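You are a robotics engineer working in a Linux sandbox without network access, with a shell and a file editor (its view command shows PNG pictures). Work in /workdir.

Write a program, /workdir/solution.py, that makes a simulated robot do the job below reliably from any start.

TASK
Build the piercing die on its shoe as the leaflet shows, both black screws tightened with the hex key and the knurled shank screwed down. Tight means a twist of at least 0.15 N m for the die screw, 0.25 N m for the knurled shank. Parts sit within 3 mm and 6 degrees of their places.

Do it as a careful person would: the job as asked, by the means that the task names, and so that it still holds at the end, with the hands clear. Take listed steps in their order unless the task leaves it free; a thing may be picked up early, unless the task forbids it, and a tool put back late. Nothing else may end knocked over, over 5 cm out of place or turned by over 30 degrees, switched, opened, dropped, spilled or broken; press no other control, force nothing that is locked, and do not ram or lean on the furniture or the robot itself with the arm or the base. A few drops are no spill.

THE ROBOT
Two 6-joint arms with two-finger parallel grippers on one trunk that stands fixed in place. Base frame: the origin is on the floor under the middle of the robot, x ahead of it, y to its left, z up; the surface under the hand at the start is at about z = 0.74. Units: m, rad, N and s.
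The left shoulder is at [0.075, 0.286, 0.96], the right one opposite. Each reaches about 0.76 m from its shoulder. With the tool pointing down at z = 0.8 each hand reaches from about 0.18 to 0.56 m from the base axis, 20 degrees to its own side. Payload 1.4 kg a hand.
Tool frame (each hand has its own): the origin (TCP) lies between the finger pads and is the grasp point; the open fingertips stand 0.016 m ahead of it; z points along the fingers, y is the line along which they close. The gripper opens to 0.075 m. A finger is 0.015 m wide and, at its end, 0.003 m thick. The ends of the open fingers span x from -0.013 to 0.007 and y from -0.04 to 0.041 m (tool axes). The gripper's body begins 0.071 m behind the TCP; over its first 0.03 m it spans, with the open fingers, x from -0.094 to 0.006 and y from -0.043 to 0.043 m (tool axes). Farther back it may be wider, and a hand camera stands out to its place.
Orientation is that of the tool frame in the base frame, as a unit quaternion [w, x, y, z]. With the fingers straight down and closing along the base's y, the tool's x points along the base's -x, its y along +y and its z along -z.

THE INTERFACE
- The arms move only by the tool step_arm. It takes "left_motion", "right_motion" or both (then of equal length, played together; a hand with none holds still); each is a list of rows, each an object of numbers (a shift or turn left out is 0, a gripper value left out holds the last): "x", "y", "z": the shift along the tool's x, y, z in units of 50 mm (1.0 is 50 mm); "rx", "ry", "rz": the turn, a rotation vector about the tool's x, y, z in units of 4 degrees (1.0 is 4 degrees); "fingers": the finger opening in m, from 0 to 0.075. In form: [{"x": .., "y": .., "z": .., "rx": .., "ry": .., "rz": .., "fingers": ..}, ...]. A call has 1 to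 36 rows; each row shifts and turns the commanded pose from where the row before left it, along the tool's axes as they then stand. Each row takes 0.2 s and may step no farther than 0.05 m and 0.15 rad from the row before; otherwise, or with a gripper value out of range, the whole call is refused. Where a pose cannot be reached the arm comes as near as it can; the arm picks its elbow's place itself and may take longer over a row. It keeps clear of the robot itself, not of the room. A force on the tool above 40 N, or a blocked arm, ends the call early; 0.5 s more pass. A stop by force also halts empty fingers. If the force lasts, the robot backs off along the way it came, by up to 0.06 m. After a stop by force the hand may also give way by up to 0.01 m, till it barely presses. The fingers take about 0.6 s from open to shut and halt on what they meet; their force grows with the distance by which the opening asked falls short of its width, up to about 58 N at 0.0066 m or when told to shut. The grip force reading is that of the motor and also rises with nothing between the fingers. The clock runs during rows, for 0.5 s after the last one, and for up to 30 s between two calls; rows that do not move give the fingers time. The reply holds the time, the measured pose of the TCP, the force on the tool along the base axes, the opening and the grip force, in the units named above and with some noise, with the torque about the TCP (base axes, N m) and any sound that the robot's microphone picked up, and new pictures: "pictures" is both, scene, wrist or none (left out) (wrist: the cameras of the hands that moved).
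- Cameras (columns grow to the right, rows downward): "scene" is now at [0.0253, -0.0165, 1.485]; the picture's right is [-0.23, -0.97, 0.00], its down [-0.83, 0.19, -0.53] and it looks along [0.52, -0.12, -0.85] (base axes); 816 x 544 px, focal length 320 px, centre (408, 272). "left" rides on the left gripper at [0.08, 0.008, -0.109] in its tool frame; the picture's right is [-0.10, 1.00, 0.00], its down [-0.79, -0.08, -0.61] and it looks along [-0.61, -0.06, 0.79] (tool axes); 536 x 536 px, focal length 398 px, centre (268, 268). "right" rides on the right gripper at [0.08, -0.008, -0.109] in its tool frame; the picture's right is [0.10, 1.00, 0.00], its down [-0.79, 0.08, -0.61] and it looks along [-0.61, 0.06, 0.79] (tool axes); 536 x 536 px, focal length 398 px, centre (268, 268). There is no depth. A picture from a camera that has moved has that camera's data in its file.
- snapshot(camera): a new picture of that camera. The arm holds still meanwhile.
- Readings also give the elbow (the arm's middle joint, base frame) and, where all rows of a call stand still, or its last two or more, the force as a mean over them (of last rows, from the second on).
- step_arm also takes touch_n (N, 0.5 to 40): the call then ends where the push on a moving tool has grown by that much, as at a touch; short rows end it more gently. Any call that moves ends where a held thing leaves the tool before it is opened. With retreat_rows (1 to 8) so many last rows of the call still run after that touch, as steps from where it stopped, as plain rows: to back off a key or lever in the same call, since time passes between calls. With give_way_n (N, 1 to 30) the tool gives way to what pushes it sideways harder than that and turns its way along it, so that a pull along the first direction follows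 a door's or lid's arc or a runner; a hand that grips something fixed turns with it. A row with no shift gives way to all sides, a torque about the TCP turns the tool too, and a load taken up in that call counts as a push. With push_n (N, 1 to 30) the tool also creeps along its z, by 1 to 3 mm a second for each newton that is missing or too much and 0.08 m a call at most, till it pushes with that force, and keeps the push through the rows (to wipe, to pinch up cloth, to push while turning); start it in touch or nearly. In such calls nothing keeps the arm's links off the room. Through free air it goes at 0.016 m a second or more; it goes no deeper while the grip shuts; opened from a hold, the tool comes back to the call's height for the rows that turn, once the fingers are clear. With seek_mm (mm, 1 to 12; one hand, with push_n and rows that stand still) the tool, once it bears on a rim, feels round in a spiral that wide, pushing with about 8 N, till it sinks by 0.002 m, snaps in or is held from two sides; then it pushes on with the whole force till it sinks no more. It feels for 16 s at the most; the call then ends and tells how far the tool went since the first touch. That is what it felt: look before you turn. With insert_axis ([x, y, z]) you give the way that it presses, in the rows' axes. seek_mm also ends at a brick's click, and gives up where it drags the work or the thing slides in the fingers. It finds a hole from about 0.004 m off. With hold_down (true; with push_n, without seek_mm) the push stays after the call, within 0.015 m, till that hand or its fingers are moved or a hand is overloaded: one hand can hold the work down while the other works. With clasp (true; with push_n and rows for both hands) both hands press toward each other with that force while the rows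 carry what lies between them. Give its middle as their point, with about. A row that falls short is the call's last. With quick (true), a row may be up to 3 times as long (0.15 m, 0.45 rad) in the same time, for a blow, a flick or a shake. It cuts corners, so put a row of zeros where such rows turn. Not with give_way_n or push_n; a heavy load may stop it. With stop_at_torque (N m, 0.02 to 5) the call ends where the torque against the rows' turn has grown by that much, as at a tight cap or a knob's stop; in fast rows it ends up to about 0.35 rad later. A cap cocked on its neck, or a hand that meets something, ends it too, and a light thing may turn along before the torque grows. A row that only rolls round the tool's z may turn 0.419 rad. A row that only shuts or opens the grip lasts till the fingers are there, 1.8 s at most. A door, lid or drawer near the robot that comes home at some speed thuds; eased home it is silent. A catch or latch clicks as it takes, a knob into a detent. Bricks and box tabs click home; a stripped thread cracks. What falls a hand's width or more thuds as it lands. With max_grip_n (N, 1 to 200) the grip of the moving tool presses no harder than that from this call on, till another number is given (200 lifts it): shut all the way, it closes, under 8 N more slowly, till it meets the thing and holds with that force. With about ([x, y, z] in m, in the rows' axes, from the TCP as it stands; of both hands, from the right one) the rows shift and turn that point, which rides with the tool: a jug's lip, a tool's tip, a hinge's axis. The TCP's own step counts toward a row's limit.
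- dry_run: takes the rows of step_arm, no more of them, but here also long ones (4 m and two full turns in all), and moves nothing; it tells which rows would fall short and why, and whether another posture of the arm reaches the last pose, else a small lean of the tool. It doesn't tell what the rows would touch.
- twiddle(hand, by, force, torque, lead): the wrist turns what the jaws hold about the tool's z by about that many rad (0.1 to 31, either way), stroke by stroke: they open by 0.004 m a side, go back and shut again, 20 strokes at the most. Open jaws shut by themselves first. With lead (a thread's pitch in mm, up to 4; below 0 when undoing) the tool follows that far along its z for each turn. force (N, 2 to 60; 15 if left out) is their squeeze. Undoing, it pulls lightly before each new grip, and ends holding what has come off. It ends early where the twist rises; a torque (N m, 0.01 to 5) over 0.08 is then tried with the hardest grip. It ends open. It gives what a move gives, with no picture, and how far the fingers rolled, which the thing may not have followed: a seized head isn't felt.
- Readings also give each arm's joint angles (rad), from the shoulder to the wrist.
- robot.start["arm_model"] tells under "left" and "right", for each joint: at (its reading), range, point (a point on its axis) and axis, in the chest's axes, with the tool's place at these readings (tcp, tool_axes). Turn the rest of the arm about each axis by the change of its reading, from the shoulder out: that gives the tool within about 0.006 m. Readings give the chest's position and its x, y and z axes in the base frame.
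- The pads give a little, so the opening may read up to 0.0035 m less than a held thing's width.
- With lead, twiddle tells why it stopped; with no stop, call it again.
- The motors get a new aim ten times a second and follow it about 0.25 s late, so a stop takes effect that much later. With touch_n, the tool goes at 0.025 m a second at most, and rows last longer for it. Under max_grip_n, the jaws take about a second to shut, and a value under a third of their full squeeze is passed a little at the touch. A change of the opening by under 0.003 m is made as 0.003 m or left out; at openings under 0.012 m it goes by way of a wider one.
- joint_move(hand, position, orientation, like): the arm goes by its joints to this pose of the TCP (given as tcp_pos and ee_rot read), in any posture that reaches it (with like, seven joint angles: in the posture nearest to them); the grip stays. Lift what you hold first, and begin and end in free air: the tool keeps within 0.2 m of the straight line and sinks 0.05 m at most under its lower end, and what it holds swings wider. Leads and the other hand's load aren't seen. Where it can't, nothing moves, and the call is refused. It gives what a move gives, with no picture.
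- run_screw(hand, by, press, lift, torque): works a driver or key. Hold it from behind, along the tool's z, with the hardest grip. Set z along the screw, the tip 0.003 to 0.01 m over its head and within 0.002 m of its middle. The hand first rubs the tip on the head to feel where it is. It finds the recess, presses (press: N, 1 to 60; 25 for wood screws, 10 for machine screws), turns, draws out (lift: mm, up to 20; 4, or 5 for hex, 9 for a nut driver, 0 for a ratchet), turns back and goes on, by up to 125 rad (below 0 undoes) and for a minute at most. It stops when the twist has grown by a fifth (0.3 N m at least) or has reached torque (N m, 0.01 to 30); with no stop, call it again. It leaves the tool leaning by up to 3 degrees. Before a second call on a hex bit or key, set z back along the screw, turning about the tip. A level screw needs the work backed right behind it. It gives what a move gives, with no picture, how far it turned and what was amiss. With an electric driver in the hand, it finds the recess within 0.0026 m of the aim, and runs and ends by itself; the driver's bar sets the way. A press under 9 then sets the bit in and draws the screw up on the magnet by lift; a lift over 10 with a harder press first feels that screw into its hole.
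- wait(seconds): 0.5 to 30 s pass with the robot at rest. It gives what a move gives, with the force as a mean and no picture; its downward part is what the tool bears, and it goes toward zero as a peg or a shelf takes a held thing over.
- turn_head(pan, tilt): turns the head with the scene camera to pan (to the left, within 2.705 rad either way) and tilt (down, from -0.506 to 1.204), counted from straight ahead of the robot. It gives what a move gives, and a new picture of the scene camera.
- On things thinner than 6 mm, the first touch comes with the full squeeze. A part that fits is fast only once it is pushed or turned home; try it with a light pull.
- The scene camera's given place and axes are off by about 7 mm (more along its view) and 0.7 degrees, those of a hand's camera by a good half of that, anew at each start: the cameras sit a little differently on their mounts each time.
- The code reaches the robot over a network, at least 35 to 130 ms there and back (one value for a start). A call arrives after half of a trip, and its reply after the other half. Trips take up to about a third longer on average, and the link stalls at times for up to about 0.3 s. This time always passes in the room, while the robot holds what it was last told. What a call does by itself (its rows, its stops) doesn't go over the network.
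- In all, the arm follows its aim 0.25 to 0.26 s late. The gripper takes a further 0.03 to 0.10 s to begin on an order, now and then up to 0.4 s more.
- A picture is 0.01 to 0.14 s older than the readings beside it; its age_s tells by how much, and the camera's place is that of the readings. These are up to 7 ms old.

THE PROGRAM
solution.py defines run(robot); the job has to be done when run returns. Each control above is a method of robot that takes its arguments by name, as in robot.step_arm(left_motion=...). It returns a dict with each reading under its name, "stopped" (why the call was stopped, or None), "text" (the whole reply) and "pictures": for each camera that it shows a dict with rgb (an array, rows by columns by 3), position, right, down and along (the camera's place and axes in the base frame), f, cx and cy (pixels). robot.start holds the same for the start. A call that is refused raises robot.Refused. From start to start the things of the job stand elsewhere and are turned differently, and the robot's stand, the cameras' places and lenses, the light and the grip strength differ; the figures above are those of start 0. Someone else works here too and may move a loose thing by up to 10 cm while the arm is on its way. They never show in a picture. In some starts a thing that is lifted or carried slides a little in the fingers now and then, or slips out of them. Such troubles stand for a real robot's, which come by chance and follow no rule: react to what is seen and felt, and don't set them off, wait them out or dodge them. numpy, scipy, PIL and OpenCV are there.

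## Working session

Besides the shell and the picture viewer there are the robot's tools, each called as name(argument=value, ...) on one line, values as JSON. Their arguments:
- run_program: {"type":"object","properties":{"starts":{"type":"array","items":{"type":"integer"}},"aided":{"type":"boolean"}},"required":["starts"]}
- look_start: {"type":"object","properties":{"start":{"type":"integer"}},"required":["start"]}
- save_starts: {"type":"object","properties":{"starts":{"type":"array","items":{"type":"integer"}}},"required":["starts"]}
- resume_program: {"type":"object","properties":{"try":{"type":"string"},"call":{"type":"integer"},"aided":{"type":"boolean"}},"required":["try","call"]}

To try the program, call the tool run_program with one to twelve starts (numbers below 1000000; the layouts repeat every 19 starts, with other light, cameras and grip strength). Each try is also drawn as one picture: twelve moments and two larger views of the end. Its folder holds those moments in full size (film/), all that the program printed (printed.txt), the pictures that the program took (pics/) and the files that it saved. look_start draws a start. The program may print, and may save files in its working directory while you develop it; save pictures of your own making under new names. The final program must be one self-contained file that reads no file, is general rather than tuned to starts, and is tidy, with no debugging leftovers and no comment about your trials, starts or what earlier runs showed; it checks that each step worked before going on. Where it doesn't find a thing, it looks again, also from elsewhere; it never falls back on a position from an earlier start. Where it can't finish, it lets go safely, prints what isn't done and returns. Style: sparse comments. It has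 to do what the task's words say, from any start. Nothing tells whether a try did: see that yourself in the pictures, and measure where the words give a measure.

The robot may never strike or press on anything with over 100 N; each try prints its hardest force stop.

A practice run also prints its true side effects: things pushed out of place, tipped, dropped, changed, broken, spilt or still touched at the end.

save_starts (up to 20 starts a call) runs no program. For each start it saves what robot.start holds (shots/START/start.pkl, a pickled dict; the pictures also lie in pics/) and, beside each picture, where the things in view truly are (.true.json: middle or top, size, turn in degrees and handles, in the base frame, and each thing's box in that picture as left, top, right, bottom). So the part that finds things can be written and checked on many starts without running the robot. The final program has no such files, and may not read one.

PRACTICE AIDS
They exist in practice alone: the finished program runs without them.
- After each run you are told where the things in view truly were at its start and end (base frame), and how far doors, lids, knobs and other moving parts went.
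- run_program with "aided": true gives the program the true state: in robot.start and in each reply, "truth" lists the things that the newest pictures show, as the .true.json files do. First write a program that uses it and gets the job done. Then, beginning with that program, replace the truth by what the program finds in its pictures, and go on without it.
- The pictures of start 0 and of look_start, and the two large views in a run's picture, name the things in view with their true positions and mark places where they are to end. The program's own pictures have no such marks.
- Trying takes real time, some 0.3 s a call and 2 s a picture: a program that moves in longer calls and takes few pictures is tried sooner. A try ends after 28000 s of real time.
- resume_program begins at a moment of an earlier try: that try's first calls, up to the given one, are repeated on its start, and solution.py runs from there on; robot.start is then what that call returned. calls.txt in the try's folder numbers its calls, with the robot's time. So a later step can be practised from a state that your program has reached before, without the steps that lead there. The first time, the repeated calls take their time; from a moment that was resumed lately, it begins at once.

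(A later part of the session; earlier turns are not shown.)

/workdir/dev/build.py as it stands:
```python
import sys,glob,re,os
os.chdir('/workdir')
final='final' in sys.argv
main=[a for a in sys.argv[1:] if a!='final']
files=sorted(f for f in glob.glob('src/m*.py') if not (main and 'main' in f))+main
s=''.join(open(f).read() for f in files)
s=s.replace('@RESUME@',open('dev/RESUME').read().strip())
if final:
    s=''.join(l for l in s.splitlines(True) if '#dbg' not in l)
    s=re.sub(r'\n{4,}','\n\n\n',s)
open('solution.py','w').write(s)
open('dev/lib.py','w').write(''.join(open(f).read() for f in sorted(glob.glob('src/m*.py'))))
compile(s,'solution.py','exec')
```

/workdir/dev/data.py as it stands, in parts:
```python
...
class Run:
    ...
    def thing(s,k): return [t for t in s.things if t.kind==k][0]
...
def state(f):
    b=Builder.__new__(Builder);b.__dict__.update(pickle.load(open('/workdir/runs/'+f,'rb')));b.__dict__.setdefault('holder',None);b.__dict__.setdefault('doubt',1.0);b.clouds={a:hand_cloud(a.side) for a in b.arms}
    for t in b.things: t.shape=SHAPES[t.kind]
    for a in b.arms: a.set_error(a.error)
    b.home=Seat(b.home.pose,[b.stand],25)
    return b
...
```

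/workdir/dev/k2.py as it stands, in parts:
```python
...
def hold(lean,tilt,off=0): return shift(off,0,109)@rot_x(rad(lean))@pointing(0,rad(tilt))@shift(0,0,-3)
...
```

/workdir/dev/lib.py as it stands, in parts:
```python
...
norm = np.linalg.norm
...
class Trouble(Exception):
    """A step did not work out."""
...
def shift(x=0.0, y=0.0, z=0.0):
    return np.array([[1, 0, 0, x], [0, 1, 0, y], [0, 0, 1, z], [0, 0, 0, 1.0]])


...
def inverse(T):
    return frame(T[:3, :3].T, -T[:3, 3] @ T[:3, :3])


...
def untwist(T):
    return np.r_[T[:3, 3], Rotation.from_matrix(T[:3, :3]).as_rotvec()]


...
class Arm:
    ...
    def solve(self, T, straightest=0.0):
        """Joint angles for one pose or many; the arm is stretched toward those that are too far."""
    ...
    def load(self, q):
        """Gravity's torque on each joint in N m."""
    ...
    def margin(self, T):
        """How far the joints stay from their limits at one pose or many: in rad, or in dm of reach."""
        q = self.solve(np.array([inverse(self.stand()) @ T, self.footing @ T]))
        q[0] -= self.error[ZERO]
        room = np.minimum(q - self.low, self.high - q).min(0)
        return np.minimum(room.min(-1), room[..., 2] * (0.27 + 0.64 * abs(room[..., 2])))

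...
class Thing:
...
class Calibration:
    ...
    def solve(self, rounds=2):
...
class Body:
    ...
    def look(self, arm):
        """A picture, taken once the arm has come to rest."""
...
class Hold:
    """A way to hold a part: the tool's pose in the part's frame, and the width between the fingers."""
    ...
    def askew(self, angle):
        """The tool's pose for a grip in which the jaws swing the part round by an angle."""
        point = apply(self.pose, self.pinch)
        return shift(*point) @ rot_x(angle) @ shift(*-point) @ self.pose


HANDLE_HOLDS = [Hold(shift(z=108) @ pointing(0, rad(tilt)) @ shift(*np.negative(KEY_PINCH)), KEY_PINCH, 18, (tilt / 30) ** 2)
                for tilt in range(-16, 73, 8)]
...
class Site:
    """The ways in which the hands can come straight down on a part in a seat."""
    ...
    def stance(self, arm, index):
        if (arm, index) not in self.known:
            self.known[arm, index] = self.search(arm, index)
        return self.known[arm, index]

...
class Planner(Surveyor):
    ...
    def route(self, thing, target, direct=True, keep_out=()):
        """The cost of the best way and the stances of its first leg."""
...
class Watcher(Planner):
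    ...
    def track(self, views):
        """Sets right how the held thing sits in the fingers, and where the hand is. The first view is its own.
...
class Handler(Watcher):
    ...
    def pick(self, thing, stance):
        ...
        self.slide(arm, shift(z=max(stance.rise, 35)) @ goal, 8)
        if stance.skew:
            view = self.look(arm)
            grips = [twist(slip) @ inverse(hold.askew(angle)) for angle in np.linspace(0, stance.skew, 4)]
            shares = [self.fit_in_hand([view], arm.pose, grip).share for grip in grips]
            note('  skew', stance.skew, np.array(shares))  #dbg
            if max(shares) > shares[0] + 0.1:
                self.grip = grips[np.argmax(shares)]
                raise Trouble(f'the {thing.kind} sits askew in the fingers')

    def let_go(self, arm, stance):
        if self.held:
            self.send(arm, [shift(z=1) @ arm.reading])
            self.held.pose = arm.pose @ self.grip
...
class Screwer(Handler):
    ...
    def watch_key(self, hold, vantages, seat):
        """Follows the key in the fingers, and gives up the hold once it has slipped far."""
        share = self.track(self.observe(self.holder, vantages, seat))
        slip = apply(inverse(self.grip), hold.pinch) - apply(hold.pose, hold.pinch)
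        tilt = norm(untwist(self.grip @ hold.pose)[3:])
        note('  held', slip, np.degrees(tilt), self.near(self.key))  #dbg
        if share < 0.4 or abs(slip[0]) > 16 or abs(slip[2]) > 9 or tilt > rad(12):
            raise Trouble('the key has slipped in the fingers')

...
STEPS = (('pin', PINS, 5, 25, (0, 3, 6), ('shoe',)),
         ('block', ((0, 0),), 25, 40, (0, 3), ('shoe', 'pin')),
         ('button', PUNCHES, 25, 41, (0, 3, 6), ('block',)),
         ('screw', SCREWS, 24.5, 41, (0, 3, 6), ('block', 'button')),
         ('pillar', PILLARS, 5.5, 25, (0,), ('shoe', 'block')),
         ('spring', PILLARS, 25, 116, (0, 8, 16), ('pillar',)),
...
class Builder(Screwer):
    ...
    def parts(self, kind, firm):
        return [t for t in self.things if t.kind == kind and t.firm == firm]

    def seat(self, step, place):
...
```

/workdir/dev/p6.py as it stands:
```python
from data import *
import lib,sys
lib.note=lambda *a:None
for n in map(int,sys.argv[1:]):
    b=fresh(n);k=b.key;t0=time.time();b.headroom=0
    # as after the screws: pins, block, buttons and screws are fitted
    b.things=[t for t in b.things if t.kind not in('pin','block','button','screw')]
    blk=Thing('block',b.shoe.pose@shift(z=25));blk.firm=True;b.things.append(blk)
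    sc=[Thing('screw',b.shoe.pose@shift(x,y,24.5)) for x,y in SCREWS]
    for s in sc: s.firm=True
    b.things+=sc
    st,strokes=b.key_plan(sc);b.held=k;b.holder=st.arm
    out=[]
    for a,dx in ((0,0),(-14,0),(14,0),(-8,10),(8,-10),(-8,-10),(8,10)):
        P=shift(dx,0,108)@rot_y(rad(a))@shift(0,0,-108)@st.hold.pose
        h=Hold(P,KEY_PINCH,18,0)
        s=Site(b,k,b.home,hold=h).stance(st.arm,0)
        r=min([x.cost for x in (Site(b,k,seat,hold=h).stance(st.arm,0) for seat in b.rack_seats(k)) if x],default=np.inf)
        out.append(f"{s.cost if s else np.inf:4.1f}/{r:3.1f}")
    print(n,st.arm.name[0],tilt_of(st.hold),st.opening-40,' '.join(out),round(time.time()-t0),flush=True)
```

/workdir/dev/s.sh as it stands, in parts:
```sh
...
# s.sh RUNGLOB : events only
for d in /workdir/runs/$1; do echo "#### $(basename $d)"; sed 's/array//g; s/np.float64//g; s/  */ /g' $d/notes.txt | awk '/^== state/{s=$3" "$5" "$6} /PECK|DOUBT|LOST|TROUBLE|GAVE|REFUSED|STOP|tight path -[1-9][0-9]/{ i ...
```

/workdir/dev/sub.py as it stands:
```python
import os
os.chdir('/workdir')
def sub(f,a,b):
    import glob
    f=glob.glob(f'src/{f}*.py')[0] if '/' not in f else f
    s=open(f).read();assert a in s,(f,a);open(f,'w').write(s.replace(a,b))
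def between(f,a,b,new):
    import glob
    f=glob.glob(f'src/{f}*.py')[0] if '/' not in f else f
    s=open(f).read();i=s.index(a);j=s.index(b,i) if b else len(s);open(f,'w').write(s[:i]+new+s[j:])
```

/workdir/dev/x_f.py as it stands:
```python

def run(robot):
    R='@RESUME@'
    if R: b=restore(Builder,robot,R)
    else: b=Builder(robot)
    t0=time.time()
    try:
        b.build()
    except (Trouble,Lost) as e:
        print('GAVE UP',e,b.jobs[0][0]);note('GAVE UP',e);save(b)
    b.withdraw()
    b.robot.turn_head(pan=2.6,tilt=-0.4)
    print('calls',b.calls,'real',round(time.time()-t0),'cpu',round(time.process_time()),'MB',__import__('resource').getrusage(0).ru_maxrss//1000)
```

```bash
cd /workdir; grep "TRIAL\|LIFT\|after\|FAIL\|axial\|grip" runs/061_start24/notes.txt | sed 's/array//g; s/np.float64//g; s/  */ /g; s/, /,/g' | cut -c1-250
```

```text
TRIAL 0 left [-4.56 0. 65.12]
 grip 15.0 16.0 [-0.21 0.48 0.14 0.02 0.19 0.07]
 axial 26.4 53.7 [ -0.48 0.73 -39.83]
 after lift (([ 3.72,-4.72,-46.76]),-86.0,1)
 axial 55.25 47.35 [-0.01 -0.11 -4.74]
 after travel (([ -1.28,-3.98,-45.55]),-72.0,0)
 axial 83.7 109.45 [ 0.18 -0.59 -3.12]
TRIAL 1 left [-4.56 0. 65.12]
 grip 15.1 16.0 [ 0.72 0.38 1.39 -0.05 0.21 0.02]
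 axial 31.1 20.75 [ 0.05 0.16 -3.89]
 after lift (([ 4.02,-4.33,1.1 ]),-90.0,0)
 axial 32.65 20.85 [-0.05 0.05 -4.09]
 after travel (([-0.99,-6.29,1.11]),151.0,1)
 axial 44.2 36.05 [-0.25 -0.38 -3.77]
TRIAL 2 left [-4.56 0. 65.12]
 grip 15.1 16.0 [ 0.34 -0. 0.36 -0.03 0.08 0.06]
LIFT [(5,2,0,-4,15.1),(13,0,-1,-4,15.1),(20,0,0,-4,15.1),(29,-2,0,-5,15.1),(36,2,0,-5,15.1),(44,0,0,-3,15.1),(52,0,1,-4,15.1),(61,0,0,-4,15.1),(67,0,0,-4,15.1)] (([ 3.25,-5.96,-0.34]),-86.0,0)
 axial 34.2 23.95 [-0.03 -0.14 -7.87]
 after lift (([ 4.19,-6.07,0.05]),-86.0,0)
 axial 35.2 21.75 [ 0.1 -0.27 -3.77]
 after travel (([-0.89,-5.5 ,1.15]),-72.0,3)
 axial 54.5 37.25 [ 0.05 0.53 -2.89]
TRIAL 3 left [-4.56 0. 65.12]
 grip 15.0 16.0 [-0.18 0.36 0.59 0.06 0.18 -0.09]
LIFT [(5,1,0,-3,15.0),(14,0,-1,-4,15.0),(22,4,-3,-4,15.0),(28,0,1,-3,15.0),(37,1,0,-3,15.0),(44,2,0,-4,15.0),(53,1,0,-4,15.0),(60,1,-1,-3,15.0),(69,0,0,-3,15.0)] (([ 3.86,-4.4 ,-0.85]),-89.0,0)
 axial 30.2 20.85 [ 0.09 0.17 -3.86]
 after lift (([ 3.34,-4.61,0.17]),-89.0,0)
 axial 32.75 21.85 [ 0.17 -0.37 -3.77]
 after travel (([-0.74,-5.71,0.35]),152.0,2)
 axial 46.65 35.7 [-0.25 -0.52 -4.16]
TRIAL 4 left [-4.56 0. 65.12]
 grip 15.0 16.0 [-1.07 0.3 0.92 0. 0.03 0.16]
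LIFT [(5,0,-1,-2,16.1),(13,1,0,-3,15.1),(21,1,0,-4,15.0),(29,-1,0,-5,15.0),(37,1,0,-4,15.0),(44,-1,0,-4,15.0),(53,1,-1,-3,15.0),(61,3,0,-4,15.0),(69,3,0,-4,15.0)] (([ 3.32,-7.5 ,-4.85]),-86.0,0)
 axial 32.4 24.5 [ 0.06 -0.36 -3.85]
 after lift (([ 2.85,-6.15,-4.62]),-86.0,0)
 axial 34.4 20.6 [-0.08 0.07 -4.18]
 after travel (([-1.82,-5.1 ,-2.37]),-71.0,0)
 axial 79.65 64.25 [-0.05 0.14 -3.5 ]
TRIAL 5 left [-4.56 0. 65.12]
 grip 15.1 16.0 [ 0.67 -0.06 -0.78 0.01 0.17 -0.03]
LIFT [(5,0,-1,-4,15.0),(13,5,-3,-4,15.0),(20,1,0,-3,15.0),(28,0,0,-3,15.0),(36,1,0,-5,15.0),(44,0,-1,-4,15.0),(52,1,0,-4,15.0),(60,0,0,-4,15.0),(68,1,0,-3,15.0)] (([ 2.06,-6.43,-0.52]),-89.0,0)
 axial 29.2 21.85 [-0.15 -0.21 -4.1 ]
 after lift (([ 3.4 ,-5.38,-1.01]),-89.0,0)
 axial 33.2 23.85 [ 0.09 -0.17 -3.83]
 after travel (([-0.01,-5.07,1. ]),151.0,1)
 axial 48.65 32.15 [-0.29 -0.56 -7.49]
TRIAL 6 left [-4.56 0. 65.12]
 grip 15.0 16.0 [-0.31 0.49 0.62 0.18 0.22 -0.06]
LIFT [(6,1,0,-4,15.0),(14,1,0,-4,15.0),(22,3,0,-4,15.0),(29,-2,0,-3,15.0),(37,0,0,-4,15.0),(44,0,0,-4,15.0),(52,0,0,-3,15.0),(60,1,0,-4,15.0),(67,1,-1,-5,15.0)] (([ 3.95,-6.82,-0.55]),-86.0,1)
 axial 33.75 24.5 [-0.01 -0.32 -7.72]
 after lift (([ 3.85,-6.44,-0.07]),-86.0,1)
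 axial 34.2 21.4 [-0.09 0.08 -4.03]
 after travel (([-0.19,-4.71,1.5 ]),-71.0,2)
 axial 50.2 37.25 [-0.07 0.42 -7.71]
TRIAL 7 left [-4.56 0. 65.12]
 grip 15.1 16.0 [ 0.11 -0.13 0.55 -0.15 0.17 -0.02]
LIFT [(5,4,-2,-4,15.1),(13,-2,1,-3,15.1),(21,1,0,-4,15.1),(29,0,0,-3,15.1),(37,1,0,-2,15.1),(44,1,0,-3,15.1),(52,0,0,-4,15.1),(60,1,1,-4,15.1),(68,-1,1,-4,15.1)] (([ 3.62,-4.31,-1.07]),-88.0,0)
 axial 30.2 18.85 [-0.12 -0.15 -4.13]
 after lift (([ 3.28,-5.59,-0.64]),-88.0,0)
 axial 34.2 19.85 [-0.01 -0.06 -3.96]
 after travel (([ 0.51,-4.55,2.21]),152.0,1)
 axial 51.4 34.8 [-0.32 -0.66 -4.16]
```

```bash
cd /workdir && PYTHONPATH=dev python - <<'EOF'
from sub import *
sub('m8_', '''                raise Trouble(f'the {thing.kind} sits askew in the fingers')
''', '''                raise Trouble(f'the {thing.kind} sits askew in the fingers')
        if thing.kind == 'pillar' and stance.seat.hosts:
            self.track([self.look(arm)])
            self.doubt = 1.0
''')
EOF
for d in runs/060_*; do echo $d; grep -h "key plan\|  held\|TROUBLE.*key\|return key\|wound" $d/notes.txt | sed 's/array//g; s/np.float64//g; s/  */ /g' | awk '/wound/{w++; next} /held/{n++; s=$0; sub(/ held /,"",s); sub(/\(.*/,"",s); if(n==1||n==2||n%8==0) printf "%s|", s; last=s; next} {if(last)print " L",last, w" strokes"; last=""; n=0; w=0; print substr($0,1,60)}' ; done 2>&1 | cut -c1-200
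```

```text
runs/060_start24
key plan 11.02 right tilt 24.0 0 [126, 126]
[ 1.67 -0.14 -1.06] 0.66 |[ 2.19 -0.17 -1.33] 0.65 |[ 2.56 -0.27 -0.97] 0.68 |[ 3.63 -0.28 -0.93] 1.08 |[ 5.52 -0.35 6.03] 4.35 |[ 6.14 -0.25 6.15] 4.06 | L [ 6.16 -0.34 6.15] 4.11  31 strokes
 return key 1.0 stand 0.0
runs/060_start32
key plan 17.68 right tilt 64.0 22 [126, 126]
[-2.78 0.23 1.98] 1.11 |[-5.5 0.15 1.81] 2.55 |[-7.33 -0.05 3.26] 5.07 |[-6.92 -0.13 5.97] 4.16 |[-7.69 -0.17 8.75] 3.27 | L [-7.72 -0.18 9.56] 2.81  22 strokes
TROUBLE the key has slipped in the fingers
 return key 4.5 stand 17.0
key plan 12.37 right tilt 64.0 22 [126]
[-1.08 0.06 1.68] 1.4 |[-2.59 0. 1.64] 1.94 |[-3.91 -0.09 3.27] 2.44 | L [-3.97 -0.1 5.1 ] 3.19  13 strokes
 return key 4.66 stand 17.0
runs/060_start38
key plan 15.05 right tilt 56.0 12 [126, 126]
[-2.45 0.03 3.53] 0.1 |[-3.52 -0.03 9.91] 0.88 | L [-3.52 -0.03 9.91] 0.88  0 strokes
TROUBLE the key has slipped in the fingers
 return key 3.09 stand 12.0
key plan 15.05 right tilt 56.0 12 [126, 126]
[-3.12 0.09 1.72] 3.2 |[-4.09 0.04 1.6 ] 4.47 |[-3.88 -0.06 3.55] 4.08 | L [-4.83 -0.2 10.43] 6.76  12 strokes
TROUBLE the key has slipped in the fingers
 return key 2.94 stand 12.0
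key plan 15.05 right tilt 56.0 12 [126, 126]
[ 1.21 -0.09 3.52] 0.44 |[ 1.89 -0.09 4.14] 0.71 |[ 3.14 -0.1 5.14] 1.61 | L [ 3.82 -0.16 9.13] 2.02  12 strokes
TROUBLE the key has slipped in the fingers
 return key 3.11 stand 12.0
key plan 10.05 right tilt 56.0 12 [126]
[ 1.4 -0.25 0.65] 0.91 |[ 2.52 -0.3 1.14] 0.66 |[ 3.58 -0.23 3.25] 1.19 |[ 4.41 -0.2 4.58] 4.42 | L [ 4.28 -0.15 6.31] 6.29  22 strokes
 return key 3.03 stand 12.0
runs/060_start44
key plan 14.9 right tilt 48.0 17 [126, 126]
[-0.13 -0.16 0.35] 0.89 |[-3.22 -0.2 1.73] 0.49 |[-1.86 -0.17 2.12] 0.94 |[ 0.61 -0.14 3.23] 1.51 |[ 1.34 -0.14 5.76] 3.47 |[ 2.29 -0.15 7.75] 4.42 | L [ 3.06 -0.13 8.61] 4.86  34 strokes
 return key 3.34 stand 17.0
runs/060_start49
key plan 15.41 right tilt 56.0 12 [126, 126]
[ 0.52 -0.28 1.32] 0.19 |[ 0.4 -0.31 1.78] 0.13 |[ 0.04 -0.33 3.74] 2.45 |[ 0.86 -0.24 5.48] 5.6 |[ 2.13 -0.31 8.39] 11.53 | L [ 2.49 -0.28 9.31] 12.2  23 strokes
TROUBLE the key has slipped in the fingers
 return key 2.65 stand 6.0
key plan 10.25 right tilt 56.0 12 [126]
[ 0.49 -0.25 0.41] 0.15 |[ 1.12 -0.29 0.79] 0.19 |[ 2.03 -0.29 2.54] 1.55 | L [ 2.03 -0.29 2.54] 1.55  7 strokes
 return key 2.9 stand 12.0
runs/060_start53
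key plan 14.89 right tilt 48.0 17 [126, 126]
[-1.93 -0.29 -0.05] 1.0 |[-1.34 -0.35 0.31] 1.72 |[-1.05 -0.25 2.17] 1.0 |[ 0.65 -0.17 4.08] 1.9 |[ 1.77 -0.32 5.42] 4.61 |[ 2.27 -0.41 7.74] 8.65 | L [ 2.73 -0.41 9.1 ] 9.42  33 strokes
TROUBLE the key has slipped in the fingers
 return key 3.39 stand 17.0
key plan 9.87 right tilt 48.0 17 [126]
[ 0.65 -0.07 0.94] 0.76 |[-0.49 -0.16 0.99] 0.59 | L [-0.05 -0.17 0.98] 0.16  2 strokes
 return key 3.88 stand 17.0
runs/060_start54
runs/060_start56
key plan 12.58 right tilt 40.0 6 [126, 126]
[-0.3 -0.14 1.71] 0.17 |[-0.5 -0.14 2.17] 0.3 |[ 0.89 -0.15 2.26] 4.44 |[ 1.36 -0.14 4.16] 10.39 | L [ 2.68 -0.12 4.34] 13.85  18 strokes
TROUBLE the key has slipped in the fingers
 return key 1.9 stand 6.0
key plan 7.61 right tilt 40.0 6 [126]
[ 2.83 -0.1 -0.99] 1.01 |[ 3.94 -0.13 -1.06] 1.02 |[ 2.52 -0.15 0.11] 12.86 | L [ 2.52 -0.15 0.11] 12.86  6 strokes
TROUBLE the key has slipped in the fingers
 return key 1.87 stand 6.0
key plan 7.64 right tilt 40.0 6 [126]
[ 2.95 -0.15 -1.32] 1.02 |[ 4.55 -0.16 -1.46] 0.72 |[ 5.29 -0.13 -1.47] 6.63 | L [ 6.37 -0.05 -0.74] 6.2  10 strokes
 return key 1.83 stand 6.0
```

```bash
cd /workdir && PYTHONPATH=dev python - <<'EOF'
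from sub import *
sub('m7_', "Hold(shift(z=108) @ pointing", "Hold(shift(z=105) @ pointing")
sub('m8b_', "abs(slip[2]) > 9 or", "abs(slip[2] - 3) > 9 or")
EOF
python dev/build.py dev/x_common.py dev/x_f.py; cd dev; cat > q1.py <<'EOF'
from data import *
import lib
lib.note=lambda *a:None
b=state('060_start56/state374.pkl');step=STEPS[3];seat=b.seat(step,step[1][1])
site=Site(b,Thing('screw',seat.pose),seat,step[4],b.things);thing=b.parts('screw',False)[0]
F=[f for f in sorted(glob.glob('/workdir/runs/060_start56/shots/*_spot.pkl')) if 374<int(f.split('/')[-1][:4])<430]
c,s,t=b.route(thing,site);variant=inverse(thing.pose)@s.part;print(c,s.skew,s.arm.margin(s.tool),s.arm.solve(s.tool),s.arm.low,s.arm.high)
for f in F:
    p=pickle.load(open(f,'rb'))['things'][0].pose;goal=p@variant@s.hold.askew(s.skew)
    print(f[-20:],norm(goal[:3,:3]-s.tool[:3,:3]),norm((goal-s.tool)[:3,3]),s.arm.margin(goal),np.degrees(untwist(inverse(s.tool)@goal)[3:]))
EOF
python q1.py; python p6.py 0 5 6 12 13 16; python sh.py 060_start56 spot 375 430
```

```text
22.044184301042613 -0.2 0.5290387146909916 [-0.8   1.02  1.28  1.02  0.2  -0.71] [-3.02 -1.54  0.45 -1.54 -1.54 -2.06] [2.58 2.06 2.95 1.54 1.54 2.06]
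ts/0378_042_spot.pkl 2.8025919811550337 15.69440466712507 -0.3243707537537679 [-42.05  -5.96 158.92]
ts/0382_043_spot.pkl 2.244763976879318 22.71673461694454 -1.3747217564147038 [ -0.37 102.93  21.02]
ts/0385_044_spot.pkl 2.798393327754595 26.172079847321243 -1.8777349451829641 [157.96 -31.89  26.33]
ts/0388_045_spot.pkl 2.2458978347317076 23.036993734117704 -1.375724677131541 [ -0.86 102.96  21.24]
ts/0391_046_spot.pkl 2.8041585119514583 29.103592266101362 -1.0442207847177611 [  0.2  161.68  32.8 ]
ts/0414_048_spot.pkl 2.2525771122302825 142.48055554427367 -1.2961990905135305 [ -3.63 103.1   22.43]
0 r 56 12  3.3/1.7  3.0/2.4  inf/1.2  3.0/2.1  3.9/1.4  2.9/2.1  4.6/1.4 0
5 r 16 0  1.1/inf  0.9/1.1  1.3/inf  0.9/inf  2.0/inf  0.9/2.2  5.2/inf 0
6 r 48 17  3.7/inf  3.1/2.1  inf/inf  3.4/2.4  4.5/inf  3.3/1.9  inf/inf 0
12 r 48 17  3.6/inf  3.1/2.1  inf/inf  3.4/2.6  4.4/inf  3.3/1.9  inf/inf 0
13 r 64 22  4.5/inf  4.7/inf  5.2/inf  4.3/inf  4.4/inf  4.6/9.0  4.5/inf 0
16 l 48 12  2.7/1.4  2.1/2.0  inf/0.9  2.2/1.7  6.9/1.1  2.0/1.7  inf/1.1 1
6
```

View /workdir/v/a.png

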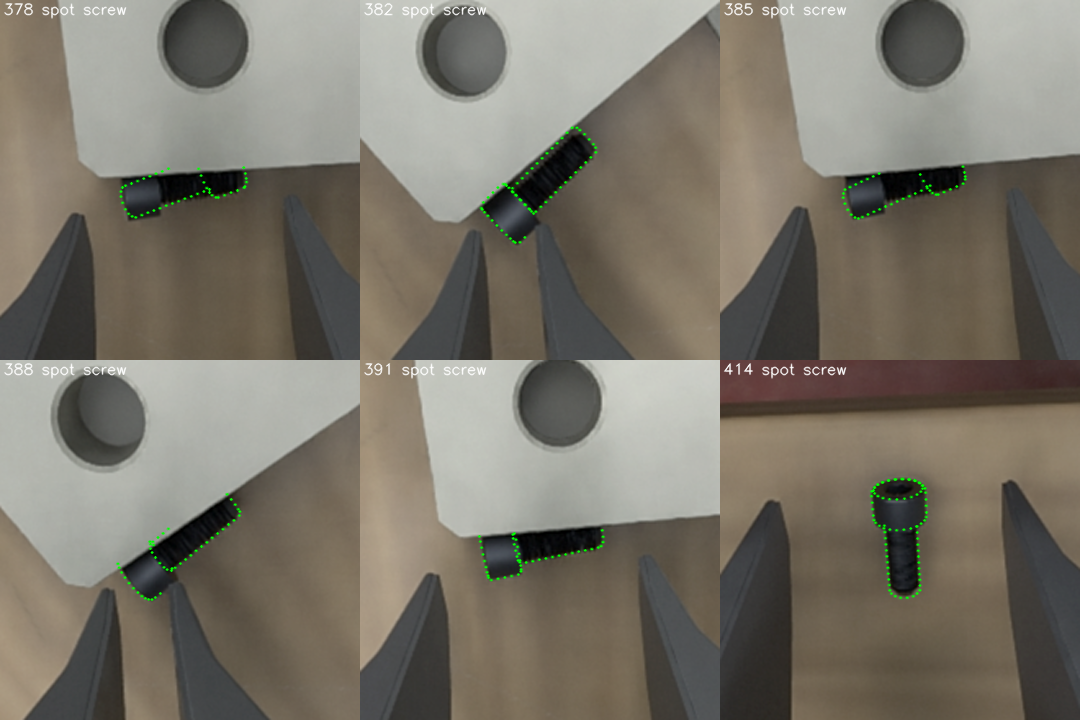

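```bash
cd /workdir && cat src/m4d_parts.py
```

```text
# ---------------------------------------------------------------- recognising parts

# Tones relative to the wood, as mixtures of (weight, mean, spread). Each colour has two looks: where it
# mirrors the room and where it mirrors the bench.
BACKGROUND = [(0.8, (0, 0, 0), (0.08, 0.05, 0.025)), (0.2, (-0.2, 0, 0), (0.2, 0.08, 0.04))]
LOOKS = {
    'steel': ([(1, (0.1, -0.55, -0.05), (0.4, 0.25, 0.07))], [(1, (-0.2, 0.0, 0), (0.17, 0.1, 0.04))]),
    'polished': ([(1, (0.1, -0.55, -0.05), (0.4, 0.25, 0.07))],
                 [(0.4, (-0.2, 0, 0), (0.17, 0.1, 0.04)), (0.6, (0.05, -0.35, 0), (0.17, 0.13, 0.04))]),
    'black': ([(1, (-0.9, -0.6, -0.05), (0.45, 0.2, 0.08))], [(1, (-1.3, -0.3, 0), (0.4, 0.25, 0.08))]),
    'brass': ([(1, (-0.3, 0.7, 0.3), (0.45, 0.35, 0.14))], [(1, (-0.7, 1.1, 0.35), (0.3, 0.4, 0.15))]),
    'bronze': ([(1, (-0.3, 0.6, 0.02), (0.45, 0.35, 0.11))], [(1, (-0.8, 1.2, 0.08), (0.3, 0.45, 0.18))]),
    'blue': ([(1, (-0.4, -1.7, 0), (0.6, 0.4, 0.15))], [(1, (-0.9, -1.6, 0), (0.6, 0.4, 0.15))]),
    'grey': ([(1, (-0.1, -0.65, -0.03), (0.35, 0.13, 0.05))], [(1, (-0.7, -0.2, 0), (0.3, 0.2, 0.05))]),
    'bright': ([(1, (0.4, -0.6, -0.03), (0.3, 0.13, 0.05))], [(1, (-0.3, -0.1, 0), (0.25, 0.15, 0.05))]),
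    'hole': ([(1, (-1, 0, 0), (0.7, 0.5, 0.15))],) * 2,
    'cream': ([(1, (0.4, -0.4, 0), (0.2, 0.1, 0.05))], [(1, (0, -0.3, 0), (0.25, 0.15, 0.05))]),
    'red': ([(1, (-0.5, 0.9, -0.7), (0.35, 0.4, 0.2))],) * 2,
}
TONE_LOW, TONE_STEP, TONE_BINS = np.array([-2.8, -3.0, -1.3]), np.array([0.08, 0.05, 0.03]), (52, 110, 75)


def tone_index(tones):
    bins = np.clip((tones - TONE_LOW) / TONE_STEP + 0.5, 0, np.subtract(TONE_BINS, 1)).astype(np.int32)
    return (bins[..., 0] * TONE_BINS[1] + bins[..., 1]) * TONE_BINS[2] + bins[..., 2]


def likelihood_table(mixture, floor):
    table = np.full(TONE_BINS, floor)
    for weight, mean, spread in mixture:
        a, b, c = (np.exp(-0.5 * ((low + step * np.arange(n) - m) / s) ** 2) / s / 2.507
                   for low, step, n, m, s in zip(TONE_LOW, TONE_STEP, TONE_BINS, mean, spread))
        table += weight * a[:, None, None] * b[:, None] * c
    return np.log(table).ravel().astype(np.float32)


EMPTY = likelihood_table(BACKGROUND, 0.03)
TABLES = np.array([likelihood_table(look, 0.02) for colour in COLOURS for look in LOOKS[colour]])
USUAL = np.array([np.exp(t) @ np.clip(t - EMPTY, -4, 4) / np.exp(t).sum() for t in TABLES]).clip(0.1)


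class Evidence:
    """For each pixel of a view: how much likelier it shows a part's colour than the bare top behind it."""

    def __init__(self, view, bench, things):
        self.view = view
        tones = log_tones(view.image)
        labels = np.zeros(view.free.shape, np.uint8)
        x, y = np.meshgrid(*(np.arange(n, dtype=np.float32) for n in labels.shape[::-1]))
        ground = view.on_plane(np.dstack([x, y]), 0)[..., :2]
        reach = np.hypot(ground[..., 0] - 60, abs(ground[..., 1]) - 300)
        sides = bench[[1, 3]] - bench[0]
        margins = (0.5 - abs((ground - bench[0]) @ np.linalg.inv(sides) - 0.5)) * norm(sides, axis=1)
        labels[(margins.min(-1) > 20) & (reach < 790)] = 1
        self.tops = {1: None}
        for number, thing in enumerate(sorted(things, key=lambda t: t.top or t.pose[2, 3] + t.shape.height), 2):
            for solid in thing.shape.solids:
                self.paint(labels, apply(thing.pose, solid.vertices), 0, 14 if thing.kind == 'trunk' else 3)
            if thing.top:
                slab = thing.shape.solids[0]
                self.paint(labels, apply(thing.pose, slab.section(slab.half[2], 4)), number, 0)
                for x, y, z, radius in thing.shape.holes:
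                    self.paint(labels, apply(thing.pose, ring(x, y, z, radius + 1)[0]), 0, 2)
                self.tops[number] = thing
        labels *= view.free
        small, few = tones[2::4, 2::4], labels[2::4, 2::4]
        if (few == 1).sum() > 1500 or view.arm.wood is None:
            tone = wood_tone(small[few == 1])
            view.arm.wood = view.arm.wood if tone is None else tone
        wood = self.local_tone(small, few == 1, view.arm.wood if view.arm.wood is not None else (4.8, 0.6, 0.05))
        behind = wood.copy()
        for number in np.unique(few[few > 1]):
            there = labels == number
            behind[there] = self.local_tone(small, few == number, np.median(small[few == number], 0))[there]
        self.index = tone_index(tones - wood)
        self.empty = EMPTY[tone_index(tones - behind)].astype(np.float16)
        self.labels, self.valid = labels, labels > 0

    def local_tone(self, small, chosen, usual):
        change = small - usual
        weight = (chosen & (abs(change) < (0.6, 0.25, 0.1)).all(-1)).astype(np.float32)
        mean = cv2.GaussianBlur(change * weight[..., None], (0, 0), 7) / (cv2.GaussianBlur(weight, (0, 0), 7)[..., None] + 0.02)
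        return cv2.resize((mean + usual).astype(np.float32), self.view.free.shape[::-1])

    def paint(self, image, points, value, border):
        local = apply(inverse(self.view.pose), points)
        ahead, behind = local[local[:, 2] >= 20], local[local[:, 2] < 20]
        if len(ahead):
            cut = [a + (b - a) * (a[2] - 20) / (a[2] - b[2]) for a in ahead for b in behind]
            hull = cv2.convexHull(np.round(self.view.pixels(np.vstack([ahead, *cut]))).astype(np.int32))
            cv2.fillConvexPoly(image, hull, value)
            if border:
                cv2.polylines(image, [hull], True, value, 2 * border)

    def odds(self, looks, rows, columns):
        return np.clip(TABLES[looks, self.index[rows, columns]] - self.empty[rows, columns], -4, 4) * self.valid[rows, columns]

    def over(self, support, look):
        """An image of the log odds where a support is behind, and of that mask."""
        mask = self.valid & np.isin(self.labels, [n for n, top in self.tops.items() if top is support])
        return np.dstack([self.odds(look, slice(None), slice(None)) * mask, mask]).astype(np.float32)

    def at(self, points, looks):
        """Log odds at points of the world, and whether they tell anything."""
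        columns, rows = np.moveaxis(np.clip(self.view.project(points) + 0.5, 0, len(self.valid) - 1).astype(int), -1, 0)
        return self.odds(looks, rows, columns), self.valid[rows, columns]


def visible_surface(eye, thing, obstacles):
    """Points of a thing that face the eye, with their projected areas and looks."""
    points = apply(thing.pose, thing.shape.points)
    normals, to_eye = thing.shape.normals @ thing.pose[:3, :3].T, unit(eye - points)
    area = (normals * to_eye).sum(1)
    mirrored = 2 * area * normals[:, 2] / (normals ** 2).sum(1) - to_eye[:, 2]
    seen = area > 0
    seen[seen] = ~obstacles.hidden(points[seen], eye)
    return points[seen], area[seen], 2 * thing.shape.colours[seen] + (mirrored[seen] < -0.1)


class Guess:
    """A thing at a pose, weighed against the evidence of some views."""

    def __init__(self, kind, pose, evidence, others, most=5):
        self.thing, self.others = Thing(kind, pose), others
        middle = self.thing.middle
        probes = apply(pose, self.thing.shape.points[::9])
        ranked = [(e.at(probes, 0)[1].mean() ** 2 / norm(e.view.pose[:3, 3] - middle), e) for e in evidence]
        self.evidence = [e for worth, e in sorted(ranked, key=lambda r: -r[0])[:most] if worth > 0]
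        self.weigh()

    def weigh(self, moves=np.eye(4)[None], most=400):
        """Makes the best of some moves in the world."""
        obstacles = Obstacles([self.thing, *self.others])
        total, usual, cover = np.zeros((3, len(moves)))
        for e in self.evidence:
            points, area, looks = visible_surface(e.view.pose[:3, 3], self.thing, obstacles)
            stride = len(points) // most + 1
            points, area, looks = points[::stride], area[::stride] * stride, looks[::stride]
            odds, valid = e.at(points @ moves[:, :3, :3].transpose(0, 2, 1) + moves[:, None, :3, 3], looks)
            total += odds @ area
            usual += valid @ (area * USUAL[looks])
            cover += valid @ (area * USUAL[looks]) / max(area @ USUAL[looks], 1)
        best = total.argmax()
        self.thing.pose = moves[best] @ self.thing.pose
        self.total, self.cover = total[best], cover[best]
        self.score, self.quality = self.total / (self.cover + 0.3), self.total / (usual[best] + 30)
        return self

    def search(self, span, turn):
        """Slides and turns it on its support, from coarse to fine."""
        shape = self.thing.shape
        upright = shape.round and abs(self.thing.pose[2, 2]) > 0.99
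        step, swivel = max(span / 4, 0.5), min(turn / 2, rad(20 if shape.round else 12))
        while step > 0.4:
            offsets = np.arange(-span, span + 0.01, step)
            yaws = [0] if upright or not turn else np.arange(-turn, turn + 1e-6, swivel)
            middle = self.thing.middle
            turns = np.array([about(middle, yaw) for yaw in yaws])
            moves = np.repeat(turns, len(offsets) ** 2, 0)
            moves[:, :2, 3] += np.tile(list(product(offsets, offsets)), (len(turns), 1))
            self.weigh(moves, max(40, 15000 // len(moves)))
            span, step, turn, swivel = step, step / 2, turn and swivel, swivel / 2
        return self.weigh()

    def or_reversed(self):
        """The better of this guess and, for a lying part, the one with the ends swapped."""
        thing = self.thing
        if abs(thing.pose[2, 2]) > 0.9 or thing.kind in REVERSIBLE:
            return self
        pose = about(thing.middle, np.pi) @ thing.pose
        rival = Guess(thing.kind, pose, self.evidence, self.others, 8).search(thing.shape.height / 4, rad(20))
        return max(self, rival, key=lambda guess: guess.score)

    def overlaps(self, other):
        a, b = self.thing, other.thing
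        return norm(a.middle - b.middle) < 170 and Obstacles([a]).distance(apply(b.pose, b.shape.skin)).min() < -1.5


def peaks(evidence, support, look, z, box, blur):
    """Places at height z inside a box (x0, y0, x1, y1) where the views agree on a look."""
    size = (int((box[2] - box[0]) / 2), int((box[3] - box[1]) / 2))
    total = np.zeros((*size[::-1], 2), np.float32)
    for e in evidence:
        T, view = inverse(e.view.pose) @ shift(box[0], box[1], z), e.view
        camera = np.array([[view.f, 0, view.centre[0]], [0, view.f, view.centre[1]], [0, 0, 1]])
        total += cv2.warpPerspective(e.over(support, look), camera @ T[:3, [0, 1, 3]] * (2, 2, 1), size,
                                     flags=cv2.INTER_LINEAR | cv2.WARP_INVERSE_MAP)
    mean = cv2.GaussianBlur(total[..., 0] / (total[..., 1] + 1.2), (0, 0), blur / 2)
    reach = int(blur) * 2 + 5
    rows, columns = np.nonzero((mean == cv2.dilate(mean, np.ones((reach, reach)))) & (mean > 0.2))
    order = np.argsort(-mean[rows, columns])[:3 if support else 7]
    return np.c_[columns[order], rows[order]] * 2 + box[:2]


def guesses(kind, evidence, things, box, supports):
    """Likely poses of a kind of part: on a support (None is the bench), or in a hole of the rack."""
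    shape, found = SHAPES[kind], []
    obstacles = Obstacles(things)
    for tilt, support in product(RESTS[kind], supports):
        thing = Thing(kind, shift(z=support.top if support else 0) @ resting(kind, tilt))
        points, area, looks = visible_surface(1000 * UP, thing, Obstacles([thing]))
        look = np.bincount(looks, area * USUAL[looks]).argmax()
        anchor = np.average(points[looks == look], 0, area[looks == look])
        blur = np.sqrt(area[looks == look].sum()) / 3.5
        for x, y in peaks(evidence, support, look, anchor[2], box, blur):
            span = 5 + blur / 2 + norm(anchor[:2])
            guess = Guess(kind, shift(x, y) @ thing.pose, evidence, things, 4)
            guess = guess.search(span, np.pi if shape.round else np.pi / 2).or_reversed()
            borne = not support or Obstacles([support]).distance(np.r_[guess.thing.middle[:2], support.top][None])[0] < 3
            if borne and obstacles.distance(apply(guess.thing.pose, shape.skin)).min() > -4:
                found.append(guess)
    foot = shape.solids[0]
    for rack in (t for t in things if t.kind == ('stand' if kind == 'key' else 'rack') and foot.round):
        for x, y, z, radius in rack.shape.holes:
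            pose = rack.pose @ shift(x, y, max(6, z - 2 * foot.half[2]))
            if foot.half[0] < radius and (pose[:2, 3] > box[:2]).all() and (pose[:2, 3] < box[2:]).all():
                guess = Guess(kind, pose, evidence, things, 4)
                if guess.quality > 0:
                    found.append(guess.search(max(radius - foot.half[0], 2), np.pi / 2))
    return [g for g in found if g.quality > 0.15]


def best_set(candidates, wanted):
    """The guesses that together explain the most, in the wanted numbers and clear of each other."""
    clashes = [[g in pair for g in candidates] for pair in combinations(candidates, 2) if Guess.overlaps(*pair)]
    kinds = [[g.thing.kind == kind for g in candidates] for kind in wanted]
    limits = (np.array(clashes + kinds, float), 0, [1] * len(clashes) + list(wanted.values()))
    chosen = milp([-g.total for g in candidates], integrality=1, bounds=(0, 1), constraints=limits).x
    return list(compress(candidates, chosen > 0.5))


def recognise(wanted, evidence, things, box, supports=(None,)):
    """The best explanation of the evidence by the wanted numbers of parts. Uses the evidence up."""
    left, found = dict(wanted), []
    for group in (('key', 'plate', 'block', 'shank', 'spring', 'bush', 'button'), ('pillar', 'punch', 'screw', 'pin')):
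        known = things + [g.thing for g in found]
        candidates = [Guess(kind, g.thing.pose, evidence, known, 8) for kind in group if left.get(kind)
                      for g in guesses(kind, evidence, known, box, supports)]
        while candidates := [g for g in candidates if left[g.thing.kind] and g.quality > 0.3 and g.cover > 0.6]:
            best = max(best_set(candidates, left), key=lambda g: g.score * g.quality * min(g.cover, 3))
            note('  part', best.thing.kind, best.thing.middle, round(np.degrees(np.arccos(best.thing.pose[2, 2]))), best.quality, round(best.score), best.cover)  #dbg
            found.append(best)
            left[best.thing.kind] -= 1
            floor = apply(best.thing.pose, best.thing.shape.vertices)[:, 2].min()
            for e, solid in product(evidence, best.thing.shape.solids):
                corners = apply(best.thing.pose, solid.vertices)
                shadow = np.c_[corners[:, :2], np.full(len(corners), floor)]
                e.paint(e.valid.view(np.uint8), np.vstack([corners, shadow]), 0, 3)
            candidates = [g.weigh() if norm(g.thing.middle - best.thing.middle) < 150 else g for g in candidates
                          if g is not best and not best.overlaps(g)]
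    return found
```

```bash
cd /workdir && ls src dev | head -100 && wc -l src/*.py && cat dev/RESUME
```

```text
dev:
RESUME
__pycache__
build.py
c1.py
c2.py
c3.py
cal.pkl
d1.py
d10.py
d11.py
d12.py
d13.py
d2.py
d3.py
d4.py
d5.py
d6.py
d7.py
d8.py
d9.py
data.py
e1.py
e10.py
e11.py
e12.py
e2.py
e3.py
e4.py
e5.py
e6.py
e7.py
e8.py
e9.py
f1.py
f2.py
f3.py
f4.py
f5.py
f6.py
g1.py
g2.py
g3.py
g4.py
g5.py
g6.py
g7.py
k0.py
k1.py
k2.py
k3.py
k4.py
k5.py
k6.py
k7.py
k8.py
k9.py
kin.py
lib.py
map.py
mont.py
n.sh
notes.txt
offs.pkl
p1.py
p2.py
p3.py
p5.py
p6.py
p7.py
q1.py
res.pkl
s.sh
sec.sh
sh.py
simple.py
src_057
sub.py
t1.py
t2.py
t3.py
t4.py
t5.py
t6.py
t7.py
vis0.py
w.py
x_a.py
x_b.py
x_c.py
x_cal.py
x_common.py
x_d.py
x_d0.py
x_e.py
x_f.py
x_g.py
x_h.py
x_i.py
x_j.py
   123 src/m0_geom.py
   161 src/m1_arm.py
    69 src/m2_view.py
   215 src/m3_things.py
   185 src/m4_edges.py
    97 src/m4b_calib.py
    75 src/m4c_scene.py
   253 src/m4d_parts.py
   238 src/m5_body.py
   192 src/m6_survey.py
   279 src/m7_plan.py
   394 src/m8_hands.py
   185 src/m8b_screw.py
   193 src/m9_build.py
    10 src/m9_main.py
  2669 total
```

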